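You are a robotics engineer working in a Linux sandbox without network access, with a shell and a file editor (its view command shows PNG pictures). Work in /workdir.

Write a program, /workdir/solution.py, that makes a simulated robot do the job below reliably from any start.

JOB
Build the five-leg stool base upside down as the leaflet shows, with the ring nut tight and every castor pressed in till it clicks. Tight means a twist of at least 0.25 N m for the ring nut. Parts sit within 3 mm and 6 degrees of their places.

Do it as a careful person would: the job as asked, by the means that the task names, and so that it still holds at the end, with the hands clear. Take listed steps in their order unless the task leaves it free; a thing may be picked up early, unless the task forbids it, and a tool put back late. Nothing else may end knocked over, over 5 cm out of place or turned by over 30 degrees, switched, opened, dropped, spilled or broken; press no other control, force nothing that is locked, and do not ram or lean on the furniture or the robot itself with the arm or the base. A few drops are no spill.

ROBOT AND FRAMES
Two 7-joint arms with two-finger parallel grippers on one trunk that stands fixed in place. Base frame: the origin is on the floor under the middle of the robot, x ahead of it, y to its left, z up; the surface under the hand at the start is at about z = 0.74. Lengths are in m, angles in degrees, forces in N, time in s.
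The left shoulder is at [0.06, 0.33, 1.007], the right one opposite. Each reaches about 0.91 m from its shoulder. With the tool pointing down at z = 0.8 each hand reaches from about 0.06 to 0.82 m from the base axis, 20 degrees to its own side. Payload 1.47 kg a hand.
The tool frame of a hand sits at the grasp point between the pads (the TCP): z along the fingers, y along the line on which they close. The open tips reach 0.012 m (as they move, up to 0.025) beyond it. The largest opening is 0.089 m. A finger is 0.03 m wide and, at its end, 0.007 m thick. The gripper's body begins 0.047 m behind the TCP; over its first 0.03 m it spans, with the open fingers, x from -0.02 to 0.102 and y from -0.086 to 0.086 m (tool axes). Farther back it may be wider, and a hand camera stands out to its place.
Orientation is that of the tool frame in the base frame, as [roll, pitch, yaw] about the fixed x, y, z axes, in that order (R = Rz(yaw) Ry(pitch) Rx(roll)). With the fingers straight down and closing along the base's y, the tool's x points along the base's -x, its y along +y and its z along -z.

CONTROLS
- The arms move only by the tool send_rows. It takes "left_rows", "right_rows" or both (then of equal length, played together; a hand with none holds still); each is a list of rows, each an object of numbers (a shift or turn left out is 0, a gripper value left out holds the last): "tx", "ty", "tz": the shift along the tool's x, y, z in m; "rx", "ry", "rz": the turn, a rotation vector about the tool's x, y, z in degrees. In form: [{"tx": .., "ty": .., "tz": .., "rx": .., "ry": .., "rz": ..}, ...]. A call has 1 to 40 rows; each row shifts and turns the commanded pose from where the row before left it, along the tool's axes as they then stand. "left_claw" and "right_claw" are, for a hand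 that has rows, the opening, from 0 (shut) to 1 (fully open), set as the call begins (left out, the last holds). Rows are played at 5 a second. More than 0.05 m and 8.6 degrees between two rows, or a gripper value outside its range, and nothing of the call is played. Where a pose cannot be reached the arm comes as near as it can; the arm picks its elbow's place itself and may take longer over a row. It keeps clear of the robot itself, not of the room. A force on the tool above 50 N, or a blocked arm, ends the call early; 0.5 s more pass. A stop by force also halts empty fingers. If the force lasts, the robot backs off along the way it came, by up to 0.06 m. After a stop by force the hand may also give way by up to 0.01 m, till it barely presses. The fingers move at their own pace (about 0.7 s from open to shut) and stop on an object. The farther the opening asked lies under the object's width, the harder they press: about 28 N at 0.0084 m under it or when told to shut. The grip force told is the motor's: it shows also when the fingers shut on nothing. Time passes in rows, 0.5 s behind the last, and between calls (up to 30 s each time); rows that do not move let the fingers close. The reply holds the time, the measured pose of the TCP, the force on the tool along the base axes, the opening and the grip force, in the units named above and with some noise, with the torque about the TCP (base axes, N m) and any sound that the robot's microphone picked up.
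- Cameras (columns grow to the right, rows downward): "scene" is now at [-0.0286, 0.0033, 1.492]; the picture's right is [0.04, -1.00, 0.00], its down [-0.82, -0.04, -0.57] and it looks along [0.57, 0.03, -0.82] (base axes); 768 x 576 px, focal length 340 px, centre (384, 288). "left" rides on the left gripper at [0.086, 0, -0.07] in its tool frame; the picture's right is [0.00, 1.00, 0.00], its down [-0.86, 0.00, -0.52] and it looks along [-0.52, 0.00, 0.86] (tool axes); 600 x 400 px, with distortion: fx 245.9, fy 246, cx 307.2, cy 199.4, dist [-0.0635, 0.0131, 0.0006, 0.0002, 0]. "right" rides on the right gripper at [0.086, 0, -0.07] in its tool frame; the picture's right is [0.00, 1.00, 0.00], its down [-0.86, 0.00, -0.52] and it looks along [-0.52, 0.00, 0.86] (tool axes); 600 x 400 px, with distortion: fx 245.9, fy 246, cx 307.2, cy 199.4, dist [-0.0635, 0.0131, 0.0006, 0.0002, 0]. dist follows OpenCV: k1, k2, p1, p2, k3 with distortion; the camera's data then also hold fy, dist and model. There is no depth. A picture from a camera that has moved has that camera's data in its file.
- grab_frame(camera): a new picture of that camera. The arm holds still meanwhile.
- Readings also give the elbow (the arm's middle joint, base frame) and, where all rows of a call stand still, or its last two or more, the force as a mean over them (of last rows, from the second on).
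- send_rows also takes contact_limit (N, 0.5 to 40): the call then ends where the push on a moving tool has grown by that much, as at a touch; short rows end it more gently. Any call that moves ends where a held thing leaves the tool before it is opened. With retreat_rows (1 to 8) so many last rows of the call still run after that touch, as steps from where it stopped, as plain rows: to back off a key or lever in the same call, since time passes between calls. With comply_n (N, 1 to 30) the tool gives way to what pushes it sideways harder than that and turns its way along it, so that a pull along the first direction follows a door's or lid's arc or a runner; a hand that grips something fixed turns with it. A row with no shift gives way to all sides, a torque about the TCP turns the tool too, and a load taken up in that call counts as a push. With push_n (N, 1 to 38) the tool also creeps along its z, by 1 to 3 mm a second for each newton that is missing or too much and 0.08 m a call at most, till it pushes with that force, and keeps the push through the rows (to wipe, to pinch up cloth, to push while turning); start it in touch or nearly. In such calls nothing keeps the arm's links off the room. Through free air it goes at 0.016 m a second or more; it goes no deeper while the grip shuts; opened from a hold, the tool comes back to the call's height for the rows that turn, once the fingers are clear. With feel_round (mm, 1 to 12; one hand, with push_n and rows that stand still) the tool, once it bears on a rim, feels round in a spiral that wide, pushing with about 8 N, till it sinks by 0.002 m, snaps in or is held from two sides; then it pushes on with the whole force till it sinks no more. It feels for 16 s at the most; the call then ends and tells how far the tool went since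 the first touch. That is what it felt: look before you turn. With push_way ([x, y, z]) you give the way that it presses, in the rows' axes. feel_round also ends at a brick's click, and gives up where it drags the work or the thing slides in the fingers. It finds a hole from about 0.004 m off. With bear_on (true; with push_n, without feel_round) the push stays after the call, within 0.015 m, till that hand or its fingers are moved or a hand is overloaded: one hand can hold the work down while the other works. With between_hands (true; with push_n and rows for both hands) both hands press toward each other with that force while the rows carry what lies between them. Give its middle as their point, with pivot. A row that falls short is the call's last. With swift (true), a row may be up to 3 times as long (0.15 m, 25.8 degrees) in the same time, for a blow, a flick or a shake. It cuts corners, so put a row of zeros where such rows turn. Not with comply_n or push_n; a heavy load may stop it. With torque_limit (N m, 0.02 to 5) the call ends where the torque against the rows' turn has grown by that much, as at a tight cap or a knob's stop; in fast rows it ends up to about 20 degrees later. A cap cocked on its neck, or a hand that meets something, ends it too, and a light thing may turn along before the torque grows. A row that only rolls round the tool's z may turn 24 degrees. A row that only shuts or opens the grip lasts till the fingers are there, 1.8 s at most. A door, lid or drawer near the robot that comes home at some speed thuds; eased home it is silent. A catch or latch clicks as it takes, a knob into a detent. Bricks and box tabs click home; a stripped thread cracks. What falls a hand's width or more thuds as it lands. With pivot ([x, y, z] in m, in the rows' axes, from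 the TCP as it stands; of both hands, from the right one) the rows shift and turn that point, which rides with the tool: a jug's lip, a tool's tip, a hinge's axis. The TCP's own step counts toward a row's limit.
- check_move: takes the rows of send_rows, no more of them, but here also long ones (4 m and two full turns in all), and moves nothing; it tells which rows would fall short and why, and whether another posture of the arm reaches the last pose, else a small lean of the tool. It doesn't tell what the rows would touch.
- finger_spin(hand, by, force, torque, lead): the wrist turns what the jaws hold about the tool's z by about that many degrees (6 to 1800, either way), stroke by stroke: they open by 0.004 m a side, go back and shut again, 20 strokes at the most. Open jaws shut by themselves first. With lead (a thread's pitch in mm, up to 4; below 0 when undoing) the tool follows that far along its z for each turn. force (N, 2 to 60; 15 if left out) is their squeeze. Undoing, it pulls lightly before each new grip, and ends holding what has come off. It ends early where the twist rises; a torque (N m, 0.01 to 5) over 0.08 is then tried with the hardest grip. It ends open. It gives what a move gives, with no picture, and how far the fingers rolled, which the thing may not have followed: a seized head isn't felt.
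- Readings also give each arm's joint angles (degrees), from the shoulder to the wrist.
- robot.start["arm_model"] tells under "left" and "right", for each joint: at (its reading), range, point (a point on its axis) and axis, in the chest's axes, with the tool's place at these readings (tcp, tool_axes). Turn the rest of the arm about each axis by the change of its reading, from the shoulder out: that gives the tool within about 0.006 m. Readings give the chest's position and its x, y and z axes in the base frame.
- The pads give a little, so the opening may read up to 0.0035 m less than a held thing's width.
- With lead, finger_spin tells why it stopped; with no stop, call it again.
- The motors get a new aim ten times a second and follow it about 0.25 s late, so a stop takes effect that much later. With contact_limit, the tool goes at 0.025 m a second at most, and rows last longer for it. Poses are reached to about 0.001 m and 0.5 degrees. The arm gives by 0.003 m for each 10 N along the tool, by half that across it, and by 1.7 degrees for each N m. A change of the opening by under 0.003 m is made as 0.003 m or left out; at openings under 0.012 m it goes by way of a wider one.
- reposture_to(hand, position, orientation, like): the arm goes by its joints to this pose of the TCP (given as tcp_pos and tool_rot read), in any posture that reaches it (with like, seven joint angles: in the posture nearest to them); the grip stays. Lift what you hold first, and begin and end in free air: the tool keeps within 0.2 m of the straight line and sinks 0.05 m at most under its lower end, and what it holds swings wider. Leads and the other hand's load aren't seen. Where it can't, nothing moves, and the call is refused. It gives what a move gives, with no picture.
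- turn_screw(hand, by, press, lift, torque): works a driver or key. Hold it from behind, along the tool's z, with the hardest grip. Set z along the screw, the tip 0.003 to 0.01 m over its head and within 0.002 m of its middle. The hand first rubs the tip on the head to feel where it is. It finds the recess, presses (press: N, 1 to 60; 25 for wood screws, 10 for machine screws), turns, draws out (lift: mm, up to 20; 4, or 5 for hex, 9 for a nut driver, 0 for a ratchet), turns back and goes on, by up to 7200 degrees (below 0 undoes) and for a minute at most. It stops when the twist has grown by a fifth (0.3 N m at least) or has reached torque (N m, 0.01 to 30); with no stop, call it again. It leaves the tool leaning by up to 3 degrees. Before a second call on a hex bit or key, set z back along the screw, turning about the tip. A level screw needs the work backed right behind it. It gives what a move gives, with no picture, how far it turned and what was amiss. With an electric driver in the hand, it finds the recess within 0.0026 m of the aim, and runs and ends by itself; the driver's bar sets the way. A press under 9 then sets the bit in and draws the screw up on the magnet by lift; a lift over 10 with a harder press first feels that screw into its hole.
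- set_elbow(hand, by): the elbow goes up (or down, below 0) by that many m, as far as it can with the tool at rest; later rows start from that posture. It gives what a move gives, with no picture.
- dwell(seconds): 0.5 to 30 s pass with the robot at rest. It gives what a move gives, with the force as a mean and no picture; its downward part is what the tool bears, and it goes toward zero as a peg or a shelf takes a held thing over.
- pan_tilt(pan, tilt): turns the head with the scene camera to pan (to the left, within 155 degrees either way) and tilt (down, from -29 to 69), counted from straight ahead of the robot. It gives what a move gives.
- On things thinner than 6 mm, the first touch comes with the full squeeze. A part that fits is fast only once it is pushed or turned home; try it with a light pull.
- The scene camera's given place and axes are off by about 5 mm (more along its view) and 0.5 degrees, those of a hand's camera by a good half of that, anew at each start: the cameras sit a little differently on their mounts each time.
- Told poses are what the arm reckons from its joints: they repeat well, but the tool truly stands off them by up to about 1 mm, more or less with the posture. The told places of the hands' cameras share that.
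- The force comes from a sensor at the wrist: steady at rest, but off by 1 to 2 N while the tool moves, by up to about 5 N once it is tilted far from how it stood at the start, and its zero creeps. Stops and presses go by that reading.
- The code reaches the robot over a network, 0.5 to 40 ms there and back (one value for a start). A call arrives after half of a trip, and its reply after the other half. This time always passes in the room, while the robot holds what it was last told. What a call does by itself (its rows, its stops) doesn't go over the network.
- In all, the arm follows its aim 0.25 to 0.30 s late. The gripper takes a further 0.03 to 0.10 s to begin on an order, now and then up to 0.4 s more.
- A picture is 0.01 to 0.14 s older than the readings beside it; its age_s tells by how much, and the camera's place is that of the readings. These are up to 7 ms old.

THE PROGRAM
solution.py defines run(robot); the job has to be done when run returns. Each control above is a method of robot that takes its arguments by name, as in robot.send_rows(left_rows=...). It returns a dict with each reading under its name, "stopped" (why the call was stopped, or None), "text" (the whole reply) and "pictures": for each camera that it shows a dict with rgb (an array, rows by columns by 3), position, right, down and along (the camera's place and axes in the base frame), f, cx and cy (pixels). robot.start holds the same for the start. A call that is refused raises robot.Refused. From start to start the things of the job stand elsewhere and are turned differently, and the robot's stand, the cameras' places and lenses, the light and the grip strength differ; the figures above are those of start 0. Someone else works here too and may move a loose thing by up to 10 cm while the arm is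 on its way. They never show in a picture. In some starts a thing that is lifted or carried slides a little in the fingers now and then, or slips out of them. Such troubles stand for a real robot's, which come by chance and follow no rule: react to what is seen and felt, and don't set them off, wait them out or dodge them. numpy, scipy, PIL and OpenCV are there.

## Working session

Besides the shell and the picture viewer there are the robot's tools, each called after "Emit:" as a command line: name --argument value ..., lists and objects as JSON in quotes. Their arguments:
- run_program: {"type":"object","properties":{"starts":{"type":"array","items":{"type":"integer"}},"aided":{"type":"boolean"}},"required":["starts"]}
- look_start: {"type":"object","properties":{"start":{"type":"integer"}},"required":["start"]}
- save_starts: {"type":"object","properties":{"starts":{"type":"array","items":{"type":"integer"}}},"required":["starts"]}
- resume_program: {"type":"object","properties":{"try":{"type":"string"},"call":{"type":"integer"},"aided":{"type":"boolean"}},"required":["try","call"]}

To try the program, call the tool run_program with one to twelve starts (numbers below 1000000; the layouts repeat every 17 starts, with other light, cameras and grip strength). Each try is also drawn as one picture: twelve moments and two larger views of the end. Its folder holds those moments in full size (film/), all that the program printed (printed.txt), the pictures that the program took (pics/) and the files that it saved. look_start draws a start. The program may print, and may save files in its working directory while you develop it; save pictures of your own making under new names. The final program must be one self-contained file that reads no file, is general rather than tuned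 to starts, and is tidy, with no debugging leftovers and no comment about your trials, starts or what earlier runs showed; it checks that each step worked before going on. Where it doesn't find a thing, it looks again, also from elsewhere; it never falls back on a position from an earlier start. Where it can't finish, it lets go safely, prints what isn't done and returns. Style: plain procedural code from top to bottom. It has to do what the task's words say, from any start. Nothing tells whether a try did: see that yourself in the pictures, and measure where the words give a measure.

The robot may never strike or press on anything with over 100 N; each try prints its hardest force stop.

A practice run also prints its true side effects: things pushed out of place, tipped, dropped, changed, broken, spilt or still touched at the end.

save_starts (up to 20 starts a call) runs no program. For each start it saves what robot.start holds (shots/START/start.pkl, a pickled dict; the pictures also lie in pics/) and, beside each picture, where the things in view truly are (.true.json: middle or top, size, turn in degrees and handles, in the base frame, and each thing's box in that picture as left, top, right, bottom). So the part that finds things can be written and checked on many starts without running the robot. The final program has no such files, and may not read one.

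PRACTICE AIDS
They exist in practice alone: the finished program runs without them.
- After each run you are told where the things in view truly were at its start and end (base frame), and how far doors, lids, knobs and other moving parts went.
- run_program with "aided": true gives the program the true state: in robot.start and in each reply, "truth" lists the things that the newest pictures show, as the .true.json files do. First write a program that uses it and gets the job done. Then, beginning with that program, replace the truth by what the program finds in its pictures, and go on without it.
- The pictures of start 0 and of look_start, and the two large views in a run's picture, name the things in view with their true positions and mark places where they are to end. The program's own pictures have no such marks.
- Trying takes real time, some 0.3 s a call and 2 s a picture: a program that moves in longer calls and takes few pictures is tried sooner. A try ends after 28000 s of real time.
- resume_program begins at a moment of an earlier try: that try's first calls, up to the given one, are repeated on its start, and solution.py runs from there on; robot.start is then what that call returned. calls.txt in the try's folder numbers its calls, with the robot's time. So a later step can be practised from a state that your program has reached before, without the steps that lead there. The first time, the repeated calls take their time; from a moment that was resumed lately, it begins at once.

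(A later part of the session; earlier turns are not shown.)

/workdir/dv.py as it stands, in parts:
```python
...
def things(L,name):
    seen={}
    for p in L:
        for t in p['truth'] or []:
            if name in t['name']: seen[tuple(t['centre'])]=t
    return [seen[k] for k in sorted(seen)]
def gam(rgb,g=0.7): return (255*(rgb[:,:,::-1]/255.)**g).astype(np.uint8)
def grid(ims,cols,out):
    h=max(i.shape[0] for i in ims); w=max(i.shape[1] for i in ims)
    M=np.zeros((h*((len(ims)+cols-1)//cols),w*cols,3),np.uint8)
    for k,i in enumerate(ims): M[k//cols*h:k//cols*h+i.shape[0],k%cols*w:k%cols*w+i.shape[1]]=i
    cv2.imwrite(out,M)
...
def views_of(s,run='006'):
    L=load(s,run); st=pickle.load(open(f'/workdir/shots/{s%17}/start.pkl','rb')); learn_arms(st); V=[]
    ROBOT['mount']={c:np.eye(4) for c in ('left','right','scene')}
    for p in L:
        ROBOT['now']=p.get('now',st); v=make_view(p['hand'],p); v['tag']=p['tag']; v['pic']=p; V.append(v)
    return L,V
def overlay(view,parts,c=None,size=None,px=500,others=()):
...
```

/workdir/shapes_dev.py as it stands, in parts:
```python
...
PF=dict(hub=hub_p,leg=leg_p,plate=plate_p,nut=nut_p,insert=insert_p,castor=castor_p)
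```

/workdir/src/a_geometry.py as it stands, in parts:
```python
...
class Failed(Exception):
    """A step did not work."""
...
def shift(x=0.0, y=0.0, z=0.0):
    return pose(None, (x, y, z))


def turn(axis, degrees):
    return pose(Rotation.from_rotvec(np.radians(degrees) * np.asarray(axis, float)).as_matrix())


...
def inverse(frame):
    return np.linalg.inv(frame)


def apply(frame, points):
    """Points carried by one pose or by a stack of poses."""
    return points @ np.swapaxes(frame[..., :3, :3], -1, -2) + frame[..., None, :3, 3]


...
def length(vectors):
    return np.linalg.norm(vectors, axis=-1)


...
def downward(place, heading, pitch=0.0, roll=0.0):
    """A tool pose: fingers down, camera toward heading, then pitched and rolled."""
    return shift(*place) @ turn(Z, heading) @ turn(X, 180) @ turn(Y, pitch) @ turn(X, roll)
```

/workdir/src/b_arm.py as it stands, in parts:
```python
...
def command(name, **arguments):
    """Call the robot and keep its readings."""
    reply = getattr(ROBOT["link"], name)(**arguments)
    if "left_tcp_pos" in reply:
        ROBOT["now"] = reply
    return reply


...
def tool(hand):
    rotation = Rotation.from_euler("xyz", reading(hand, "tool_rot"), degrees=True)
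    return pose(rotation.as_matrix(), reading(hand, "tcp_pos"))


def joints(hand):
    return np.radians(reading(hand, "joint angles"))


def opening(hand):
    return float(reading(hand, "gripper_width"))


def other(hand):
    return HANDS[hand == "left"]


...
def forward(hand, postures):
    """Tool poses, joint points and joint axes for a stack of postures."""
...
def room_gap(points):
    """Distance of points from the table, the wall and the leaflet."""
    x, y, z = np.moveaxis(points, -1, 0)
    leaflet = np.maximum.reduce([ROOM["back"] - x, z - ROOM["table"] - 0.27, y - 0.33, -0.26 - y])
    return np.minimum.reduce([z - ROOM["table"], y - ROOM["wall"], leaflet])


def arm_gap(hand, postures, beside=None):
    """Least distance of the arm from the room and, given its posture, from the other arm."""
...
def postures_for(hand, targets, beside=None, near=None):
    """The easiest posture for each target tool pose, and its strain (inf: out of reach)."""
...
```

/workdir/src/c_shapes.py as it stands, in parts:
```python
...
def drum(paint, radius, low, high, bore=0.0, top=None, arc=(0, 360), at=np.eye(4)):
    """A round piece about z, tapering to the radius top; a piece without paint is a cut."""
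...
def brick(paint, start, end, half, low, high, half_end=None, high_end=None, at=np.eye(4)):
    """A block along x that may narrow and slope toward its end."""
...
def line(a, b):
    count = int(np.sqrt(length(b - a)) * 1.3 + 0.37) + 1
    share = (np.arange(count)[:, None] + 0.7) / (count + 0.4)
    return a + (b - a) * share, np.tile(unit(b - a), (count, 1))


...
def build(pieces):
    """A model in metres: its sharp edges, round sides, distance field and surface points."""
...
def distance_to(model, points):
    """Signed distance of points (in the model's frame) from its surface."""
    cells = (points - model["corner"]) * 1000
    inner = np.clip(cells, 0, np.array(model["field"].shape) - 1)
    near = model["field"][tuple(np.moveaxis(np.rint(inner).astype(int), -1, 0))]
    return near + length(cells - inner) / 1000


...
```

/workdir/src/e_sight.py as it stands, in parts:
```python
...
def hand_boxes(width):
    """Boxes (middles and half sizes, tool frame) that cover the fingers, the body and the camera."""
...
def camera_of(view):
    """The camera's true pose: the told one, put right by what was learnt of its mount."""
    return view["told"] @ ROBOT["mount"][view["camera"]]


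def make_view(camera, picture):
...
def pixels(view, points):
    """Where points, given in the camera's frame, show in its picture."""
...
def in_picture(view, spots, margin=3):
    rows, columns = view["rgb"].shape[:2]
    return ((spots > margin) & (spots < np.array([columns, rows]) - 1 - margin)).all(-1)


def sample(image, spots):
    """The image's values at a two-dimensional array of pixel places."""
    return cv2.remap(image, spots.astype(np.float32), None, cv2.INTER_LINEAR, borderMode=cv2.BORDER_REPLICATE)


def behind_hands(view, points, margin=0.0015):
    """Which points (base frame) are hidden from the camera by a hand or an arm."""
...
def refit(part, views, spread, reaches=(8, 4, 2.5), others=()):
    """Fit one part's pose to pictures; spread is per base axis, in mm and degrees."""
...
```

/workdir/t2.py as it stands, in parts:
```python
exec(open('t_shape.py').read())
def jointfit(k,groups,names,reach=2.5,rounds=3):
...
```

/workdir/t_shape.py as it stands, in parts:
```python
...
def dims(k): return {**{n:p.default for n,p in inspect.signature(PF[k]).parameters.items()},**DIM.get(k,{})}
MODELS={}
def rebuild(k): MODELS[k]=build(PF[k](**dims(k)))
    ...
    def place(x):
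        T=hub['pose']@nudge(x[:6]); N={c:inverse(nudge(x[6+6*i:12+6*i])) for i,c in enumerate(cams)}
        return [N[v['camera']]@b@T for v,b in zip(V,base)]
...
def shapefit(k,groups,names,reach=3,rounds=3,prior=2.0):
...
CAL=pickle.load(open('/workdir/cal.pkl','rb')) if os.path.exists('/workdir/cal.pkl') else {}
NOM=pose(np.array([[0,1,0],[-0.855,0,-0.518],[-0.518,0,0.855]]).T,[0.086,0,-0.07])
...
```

View /workdir/v/a.png

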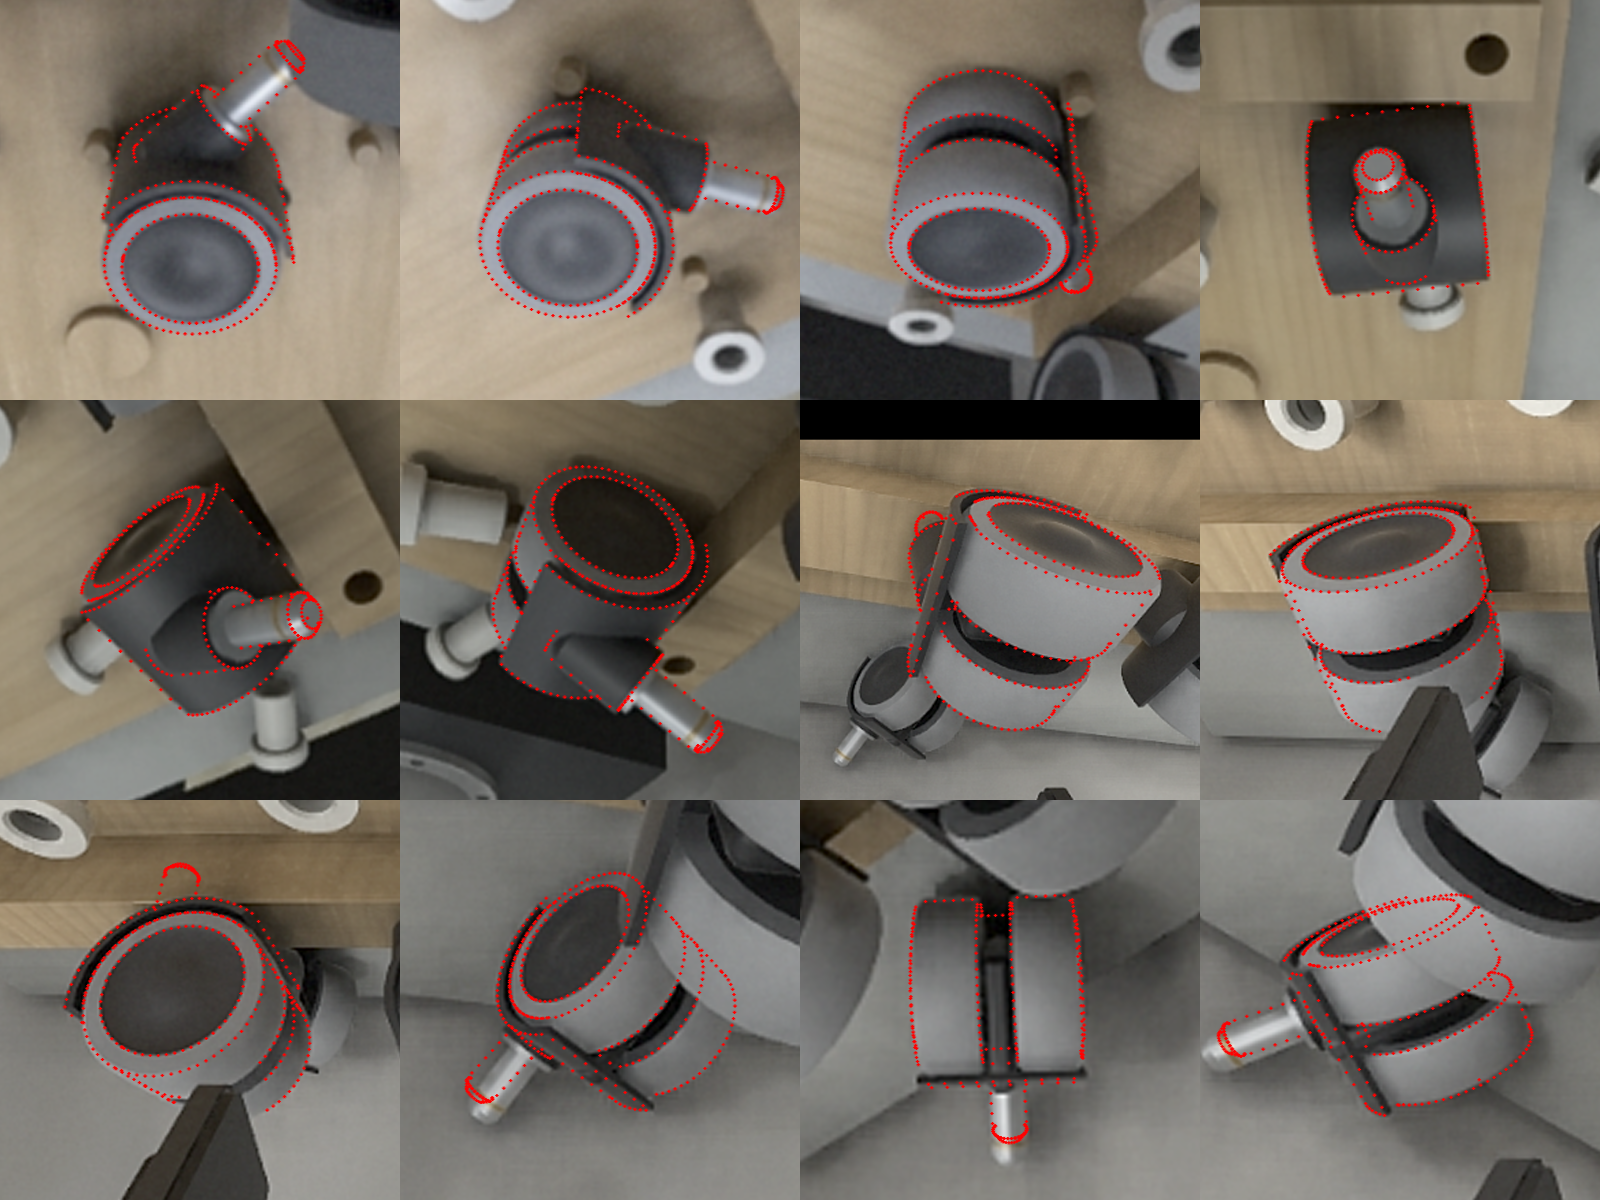

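```bash
cd /workdir
cat > t1.py <<'E'
exec(open('t_shape.py').read())
def ortho(V,z,xs,ys):
    P=np.stack([*np.meshgrid(xs,ys,indexing='ij'),np.full((len(xs),len(ys)),z)],-1); acc=[]
    for v in V:
        l=apply(inverse(camera_of(v)),P); uv=pixels(v,l); im=sample(v['rgb'],uv); ok=in_picture(v,uv)&(l[...,2]>0.05)
        h=behind_hands(v,P[::4,::4].reshape(-1,3),0.004).reshape(P[::4,::4].shape[:2]); ok&=~cv2.resize(h.astype(np.uint8),ok.shape[::-1],interpolation=cv2.INTER_NEAREST).astype(bool)
        im[~ok]=np.nan; acc.append(im)
    return np.nan_to_num(np.nanmedian(acc,0))
import warnings; warnings.simplefilter('ignore')
ims=[]
for s,z in ((2,0.752),(2,0.780),(13,0.752),(13,0.780)):
    L,V=views_of(s); ROBOT['mount']=dict(CAL[s][1]); V=[v for v in V if v['camera']=='right' and v['tag']!='hub']
    xs=np.arange(0.22,0.82,0.00075); ys=np.arange(-0.53,-0.12,0.00075)
    im=gam(ortho(V,z,xs,ys)).transpose(1,0,2)[::-1].copy()
    for x in np.arange(0.25,0.82,0.05): cv2.putText(im,'%.2f'%x,(int((x-.22)/.00075),12),0,.4,(0,0,255)); im[:20,int((x-.22)/.00075)]=(0,0,255)
    for y in np.arange(-0.5,-0.12,0.05): r=len(ys)-1-int((y+.53)/.00075); cv2.putText(im,'%.2f'%y,(0,r),0,.4,(0,0,255)); im[r,:30]=(0,0,255)
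    ims.append(im)
grid(ims,2,'v/a.png')
E
time python t1.py
```

```text
real	0m7.836s
user	0m11.741s
sys	0m0.596s
```

View /workdir/v/a.png

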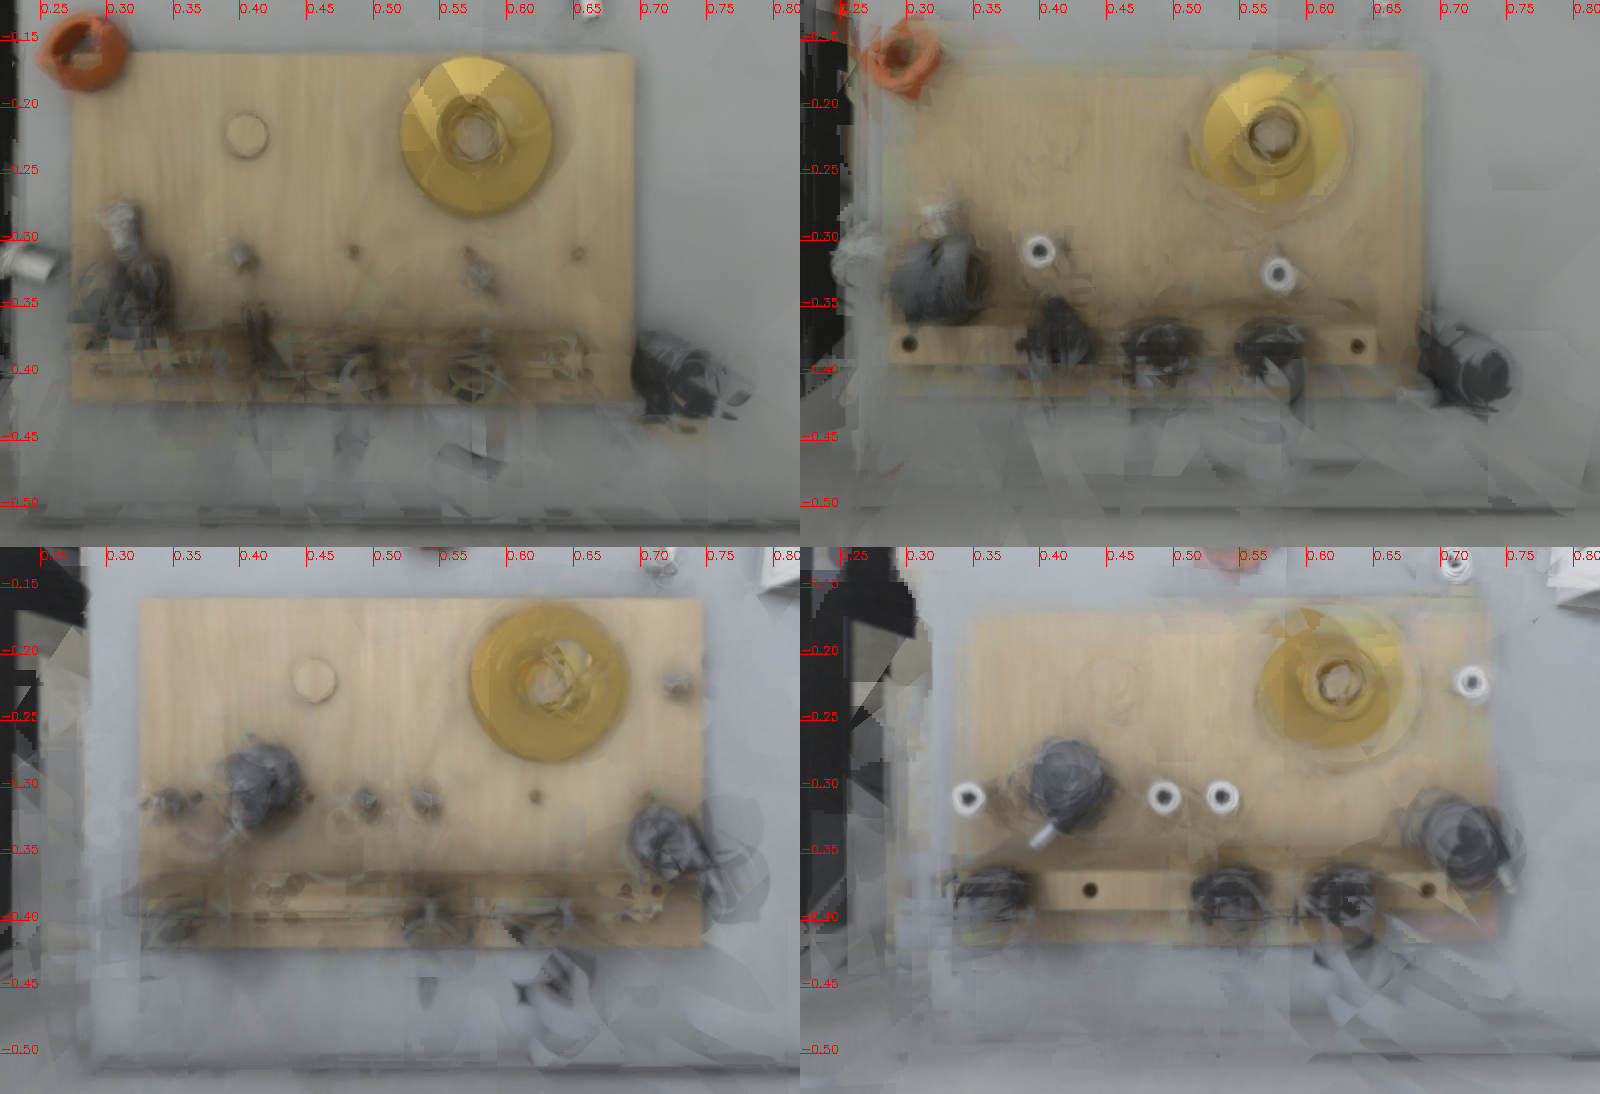

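```bash
cd /workdir && cat >> shapes_dev.py <<'E'
def tray_p(L=210,W=130,t=12,r0=-198,r1=166,ry=-88,rw=14.5,rh=42,hx=-184,hr=5.7,px=-168,py=-18,pr=5,ph=20,nx=-80,ny=70,nr=15.5,nh=18):
    P=[brick('wood',-L,L,W,0,t),brick('wood',r0,r1,rw,t-1,rh,at=shift(0,ry)),drum('wood',nr,t-1,nh,at=shift(nx,ny))]
    for k in range(5): P+=[drum(None,hr,t,rh,at=shift(hx+84*k,ry)),drum('wood',pr,t-1,ph,at=shift(px+84*k,py))]
    return P
PF['tray']=tray_p
E
cat > t1.py <<'E'
exec(open('t_shape.py').read())
t0=time.time(); rebuild('tray'); print(time.time()-t0); G=[]
for s,c in ((2,(0.485,-0.292)),(13,(0.535,-0.292))):
    L,V=views_of(s); ROBOT['mount']=dict(CAL[s][1]); V=[v for v in V if v['camera']=='right' and v['tag']!='hub']
    p=refit({'kind':'tray','pose':shift(*c,0.74)},V,[2,2,.1,.01,.01,1]); print(p['pose'][:3,3],p['share']); G.append((p,V,ROBOT['mount'],[1,1,.05,.01,.01,1]))
shapefit('tray',G,['L','W','t','r0','r1','ry','rw','rh','hx','hr','px','py','pr','ph','nx','ny','nr','nh'],reach=3,rounds=2)
ims=[overlay(v,[G[1][0]],None,None,800) for v in G[1][1][1:9:4]]
import warnings; warnings.simplefilter('ignore')
exec(open('t_ortho.py').read())
for s in (0,7):
    L,V=views_of(s); ROBOT['mount']=dict(CAL[s][1]); V=[v for v in V if v['camera']=='left' and v['tag']!='hub']
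    ims.append(orthopic(V,0.752,0.15,0.95,0.23,0.76,0.001))
grid(ims,2,'v/a.png')
E
cat > t_ortho.py <<'E'
def ortho(V,z,xs,ys):
    P=np.stack([*np.meshgrid(xs,ys,indexing='ij'),np.full((len(xs),len(ys)),z)],-1); acc=[]
    for v in V:
        l=apply(inverse(camera_of(v)),P); uv=pixels(v,l); im=sample(v['rgb'],uv); ok=in_picture(v,uv)&(l[...,2]>0.05)
        h=behind_hands(v,P[::4,::4].reshape(-1,3),0.004).reshape(P[::4,::4].shape[:2]); ok&=~cv2.resize(h.astype(np.uint8),ok.shape[::-1],interpolation=cv2.INTER_NEAREST).astype(bool)
        im[~ok]=np.nan; acc.append(im)
    return np.nan_to_num(np.nanmedian(acc,0))
def orthopic(V,z,x0,x1,y0,y1,d):
    xs=np.arange(x0,x1,d); ys=np.arange(y0,y1,d)
    im=gam(ortho(V,z,xs,ys)).transpose(1,0,2)[::-1].copy()
    for x in np.arange(np.ceil(x0*10)/10,x1-.01,0.1): cv2.putText(im,'%.1f'%x,(int((x-x0)/d),12),0,.4,(0,0,255)); im[:20,int((x-x0)/d)]=(0,0,255)
    for y in np.arange(np.ceil(y0*10)/10,y1-.01,0.1): r=len(ys)-1-int((y-y0)/d); cv2.putText(im,'%.1f'%y,(0,r),0,.4,(0,0,255)); im[r,:30]=(0,0,255)
    return im
E
time python t1.py
```

```text
1.9635179042816162
[ 0.48469426 -0.29090839  0.73988388] 0.2821171495742429
[ 0.53607914 -0.28968123  0.73993789] 0.31661178908059445
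tray share 0.33 rms 0.49 {'L': 210.6, 'W': 130.53, 't': 12.01, 'r0': -196.53, 'r1': 168.82, 'ry': -87.98, 'rw': 14.26, 'rh': 39.92, 'hx': -181.98, 'hr': 5.51, 'px': -167.8, 'py': -17.61, 'pr': 4.21, 'ph': 22.61, 'nx': -79.8, 'ny': 68.91, 'nr': 15.64, 'nh': 18.3}
tray share 0.34 rms 0.47 {'L': 210.57, 'W': 130.48, 't': 12.06, 'r0': -196.48, 'r1': 168.93, 'ry': -88.04, 'rw': 14.25, 'rh': 39.9, 'hx': -181.94, 'hr': 5.57, 'px': -168.2, 'py': -17.5, 'pr': 3.93, 'ph': 22.6, 'nx': -79.8, 'ny': 68.83, 'nr': 15.66, 'nh': 18.31}
real	0m10.850s
user	0m10.944s
sys	0m1.168s
```

View /workdir/v/a.png

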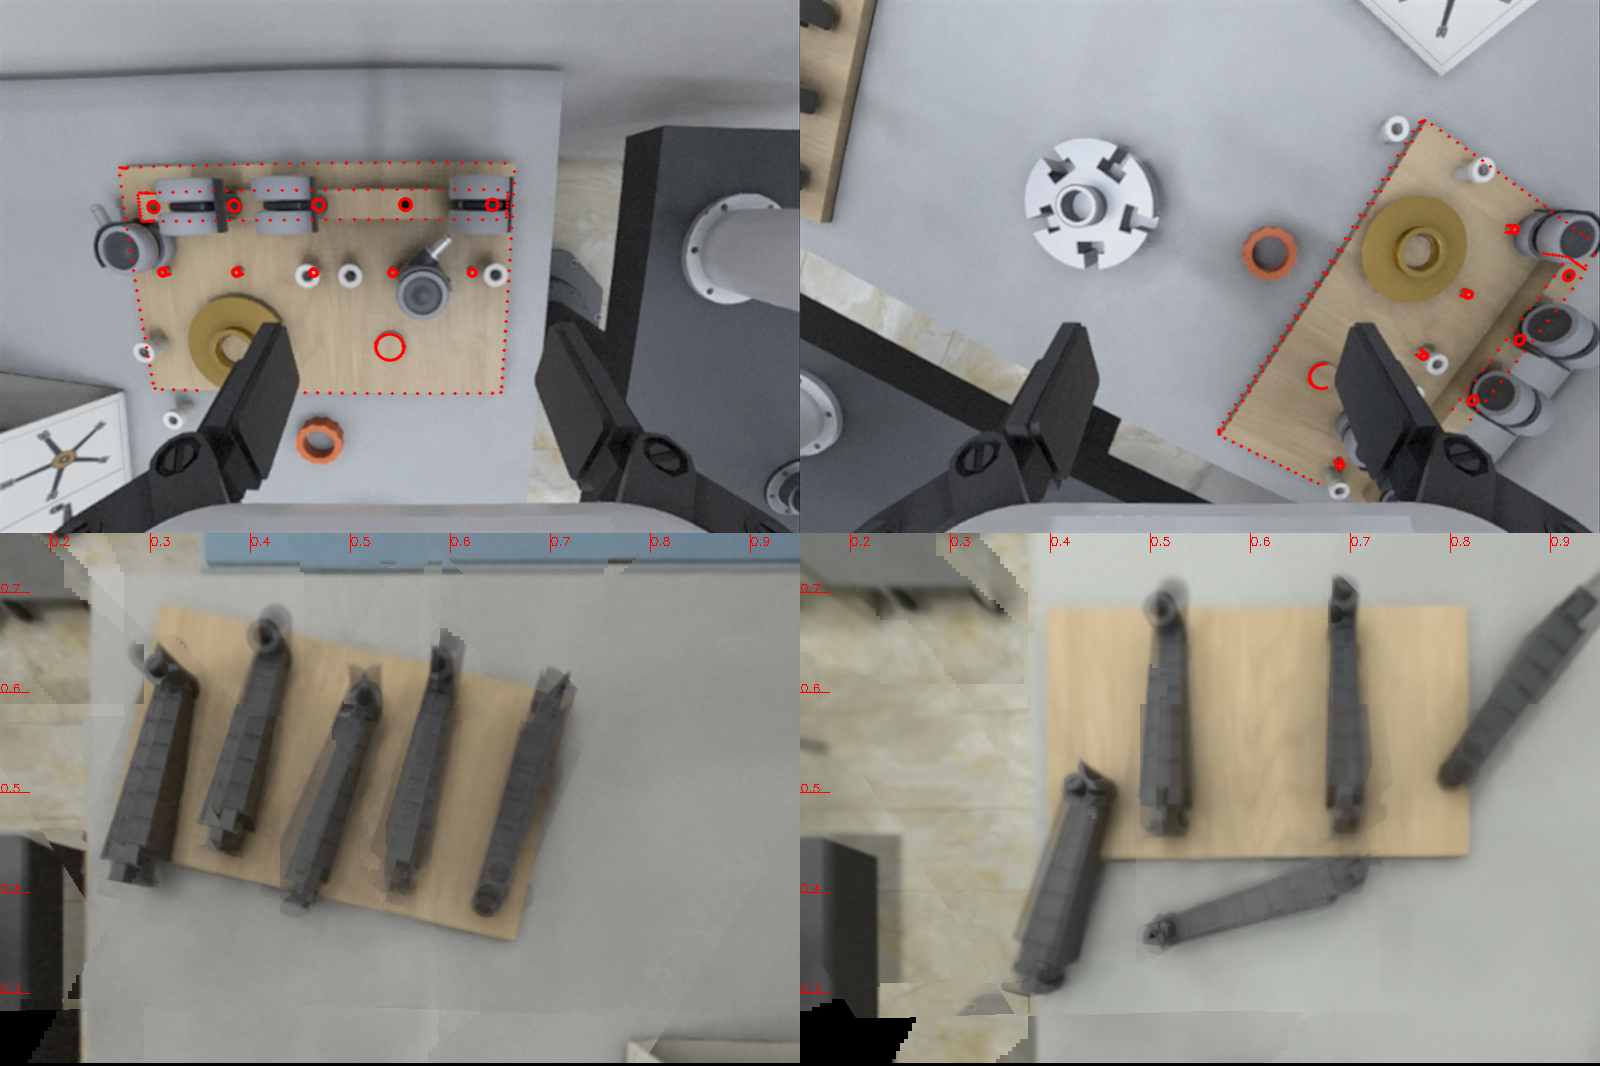

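```bash
cd /workdir && cat > src/d_models.py <<'E'
def hub_pieces():
    pieces = [drum("metal", 62, 0, 46), drum("metal", 19.4, 46, 73.8, 13.85),
              drum("metal", 19.4, 73.8, 75.7, 13.85, top=17.2)]
    for k in range(5):
        at = turn(Z, 72 * k)
        pieces += [brick(None, 34.15, 46.4, 13.15, 7.8, 46, at=at), brick(None, 45, 63, 7.27, 7.8, 46, at=at),
                   brick(None, 60, 61.57, 7.27, 7.8, 46, at=at)]
    return pieces


def leg_pieces():
    return [brick("black", 0, 10.6, 12.43, 9, 45.8), brick("black", 9.6, 29.8, 6.5, 7.8, 45.8),
            brick("black", 28.8, 194, 17.9, 0, 45.3, 12.95, 25.3),
            drum("black", 14.95, 0, 39.8, at=shift(202.4)), drum(None, 8.33, 8, 39.8, at=shift(202.4))]


def castor_pieces():
    axle = shift(19.2, 0, 59) @ turn(X, 90)
    pieces = [drum("steel", 3.5, 0, 2.6, top=5.48), drum("steel", 5.48, 2.6, 27.6),
              drum("black", 10.6, 26.45, 52), drum(None, 26, -23.45, 23.45, at=axle),
              drum("black", 28.65, -23.45, 23.45, 26, arc=(170.2, 311.5), at=axle),
              drum("black", 20, -6, 6, at=axle)]
    for at in (axle, axle @ turn(X, 180)):
        pieces += [drum("tyre", 23.9, 4.85, 14, top=25, at=at), drum("tyre", 25, 14, 23.1, top=23.9, at=at),
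                   drum("black", 18.9, 22.1, 23.9, at=at)]
    return pieces


def tray_pieces():
    pieces = [brick("wood", -210.4, 210.4, 130.3, 0, 12), brick("wood", -196.4, 168.8, 14.2, 11, 40, at=shift(0, -88)),
              drum("wood", 15.6, 11, 18.3, at=shift(-80, 69))]
    for k in range(5):
        pieces += [drum(None, 5.7, 12, 40, at=shift(84 * k - 182, -88)),
                   drum("wood", 4.2, 11, 22.6, at=shift(84 * k - 168, -17.6))]
    return pieces


MODELS = {
    "hub": build(hub_pieces()),
    "leg": build(leg_pieces()),
    "plate": build([drum("brass", 57.5, 0, 4.1, 19.85), drum("brass", 26, 3, 16, 19.85)]),
    "nut": build([drum("orange", 27.7, 0, 18, 19.6)]),
    "insert": build([drum("white", 7.9, 0, 26.4, 5.8), drum("white", 11.6, 25.4, 31.1, 5.8)]),
    "castor": build(castor_pieces()),
    "tray": build(tray_pieces()),
    "board": build([brick("wood", -210, 210, 125, 0, 12)]),
}
E
cat > src/f_motion.py <<'E'
# ---------------------------------------------------------------- moving

def hand_points(width):
    """Points on the outside of a hand at this opening (tool frame)."""
    points = []
    for middle, half in zip(*hand_boxes(width)):
        spacing = 0.009 if middle[2] > -0.05 else 0.016
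        axes = [np.linspace(-1, 1, int(2 * size / spacing) + 2) for size in half]
        grid = np.stack(np.meshgrid(*axes), -1).reshape(-1, 3)
        points.append(middle + half * grid[np.abs(grid).max(1) == 1])
    return np.vstack(points)


def things_but(*parts):
    """Everything that lies on the table, without these parts and what the hands hold."""
    return [thing for thing in ROOM["parts"]
            if thing["state"] != "held" and not any(thing is part for part in parts)]


def gap_to(things, points, most=0.04):
    """Distance of points from these things, up to most."""
    gap = np.full(points.shape[:-1], most)
    low = points[..., 2] < ROOM["table"] + 0.14 + most
    spots, nearest = points[low], gap[low]
    for thing in things:
        model = MODELS[thing["kind"]]
        body = apply(thing["pose"], model["skin"][::5])
        near = ((spots > body.min(0) - most - 0.005) & (spots < body.max(0) + most + 0.005)).all(1)
        nearest[near] = np.minimum(nearest[near], distance_to(model, apply(inverse(thing["pose"]), spots[near])))
    gap[low] = nearest
    return gap


def clearance(frames, points, things):
    """For each pose, how near these points of it come to the room or to things."""
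    result = []
    for first in range(0, len(frames), 200):
        placed = apply(frames[first:first + 200], points)
        result.append(np.minimum(room_gap(placed), gap_to(things, placed)).min(1))
    return np.concatenate(result)


def rows_between(start, end, step):
    """Rows that carry the tool from one pose to another along a straight line."""
    way = inverse(start) @ end
    spin = Rotation.from_matrix(way[:3, :3]).as_rotvec()
    count = int(max(length(way[:3, 3]) / step, np.degrees(length(spin)) / 8)) + 1
    rows = []
    for k in range(count):
        move = Rotation.from_rotvec(-spin * k / count).apply(way[:3, 3])
        values = np.concatenate([move, np.degrees(spin)]) / count
        rows.append(dict(zip(("tx", "ty", "tz", "rx", "ry", "rz"), values.tolist())))
    return rows


def play(hand, rows, width=None, **options):
    """Play rows; returns why they were stopped, or None."""
    if width is not None:
        options[hand + "_claw"] = float(np.clip(width / FULL_OPENING, 0, 1))
    return command("send_rows", **{hand + "_rows": rows}, **options)["stopped"]


def glide(hand, target, step=0.025, still=1, **options):
    return play(hand, rows_between(tool(hand), target, step) + [{}] * still, **options)


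def set_opening(hand, width):
    play(hand, [{}] * 3, width)


def route_is_clear(hand, stops):
    """Whether the arm, the hand and its load stay clear on a way through these postures."""
    postures = np.vstack([np.linspace(a, b, int(np.abs(b - a).max() / 0.06) + 6) for a, b in zip(stops, stops[1:])])
    points = hand_points(opening(hand))
    if hand in ROBOT["held"]:
        part = ROBOT["held"][hand]
        points = np.vstack([points, apply(part["in_hand"], MODELS[part["kind"]]["skin"][::3])])
    tools = forward(hand, postures)[0]
    gaps = (arm_gap(hand, postures, joints(other(hand))), clearance(tools, points, things_but()))
    return all(gap.min() > min(0.02, gap[0] - 0.004, gap[-1] - 0.004) for gap in gaps)


def rest_pose(hand):
    if hand == "left":
        return downward((0.42, 0.52, 1.06), 10)
    return downward((0.46, ROOM["wall"] + 0.22, 1.06), 0)


def raised(hand, frame, height):
    """The pose lifted to this height and drawn toward the hand's resting place."""
    inward = rest_pose(hand)[:3, 3] - frame[:3, 3]
    return shift(*(0.2 * inward[:2]), max(0.0, height - frame[2, 3])) @ frame


def travel(hand, target):
    """Bring the tool to a pose through free air, in an easy posture."""
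    here = joints(hand)
    frames = [target, raised(hand, tool(hand), 0.99), raised(hand, target, 0.99), rest_pose(hand),
              shift(*(rest_pose(hand)[:3, 3] - tool(hand)[:3, 3])) @ tool(hand)]
    postures, costs = postures_for(hand, np.array(frames), joints(other(hand)), here)
    for route in ([0], [1, 0], [2, 0], [1, 2, 0], [3, 0], [4, 0], [1, 3, 0], [4, 3, 0], [1, 3, 2, 0]):
        if np.isfinite(costs[route]).all() and route_is_clear(hand, [here, *postures[route]]):
            for k in route:
                swing(hand, frames[k], postures[k])
            return
    raise Failed(f"no free way for the {hand} arm")


def swing(hand, target, posture):
    """Go by the joints; a way that the robot turns down is split in two."""
    stops = [(target, posture)]
    while stops:
        frame, like = stops[-1]
        angles = Rotation.from_matrix(frame[:3, :3]).as_euler("xyz", degrees=True)
        try:
            reply = command("reposture_to", hand=hand, position=frame[:3, 3].tolist(),
                            orientation=angles.tolist(), like=np.degrees(like).tolist())
        except ROBOT["link"].Refused as refusal:
            if np.abs(like - joints(hand)).max() < 0.3:
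                raise Failed(f"the {hand} arm cannot get there: {refusal}") from None
            halfway = (like + joints(hand)) / 2
            stops.append((forward(hand, halfway[None])[0][0], halfway))
            continue
        if reply["stopped"]:
            raise Failed(f"the {hand} arm was stopped: {reply['stopped']}")
        stops.pop()


def park(hand):
    if length(tool(hand)[:3, 3] - rest_pose(hand)[:3, 3]) > 0.02:
        travel(hand, rest_pose(hand))


def look(camera):
    """A new picture, taken once the arm has come to rest."""
    if camera in HANDS:
        play(camera, [{}])
    return make_view(camera, command("grab_frame", camera=camera)["pictures"][camera])


def viewpoint(target, distance, heading, pitch=0.0):
    """The tool pose whose camera has the target in the middle of its picture."""
    frame = downward((0, 0, 0), heading, pitch)
    return shift(*(target - apply(frame @ CAMERA_ON_TOOL, distance * Z[None])[0])) @ frame


CAMERA_ON_TOOL = shift(0.0863, 0, -0.0707) @ turn(Y, -31.14) @ turn(Z, 90)
E
cat > t1.py <<'E'
import time; t0=time.time()
exec(open('dv.py').read()); print(time.time()-t0)
print(np.round(CAMERA_ON_TOOL,4)); print(len(hand_points(0.05)),{k:(len(m['skin']),len(m['edges'])) for k,m in MODELS.items()})
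E
python t1.py; sed -i 's/^MODELS={}$//' t_shape.py
```

```text
3.260728120803833
[[ 0.     -0.8559 -0.5171  0.0863]
 [ 1.      0.      0.      0.    ]
 [ 0.     -0.5171  0.8559 -0.0707]
 [ 0.      0.      0.      1.    ]]
906 {'hub': (4232, 787), 'leg': (2045, 357), 'plate': (880, 480), 'nut': (488, 274), 'insert': (128, 176), 'castor': (1142, 742), 'tray': (16191, 646), 'board': (13562, 216)}
```

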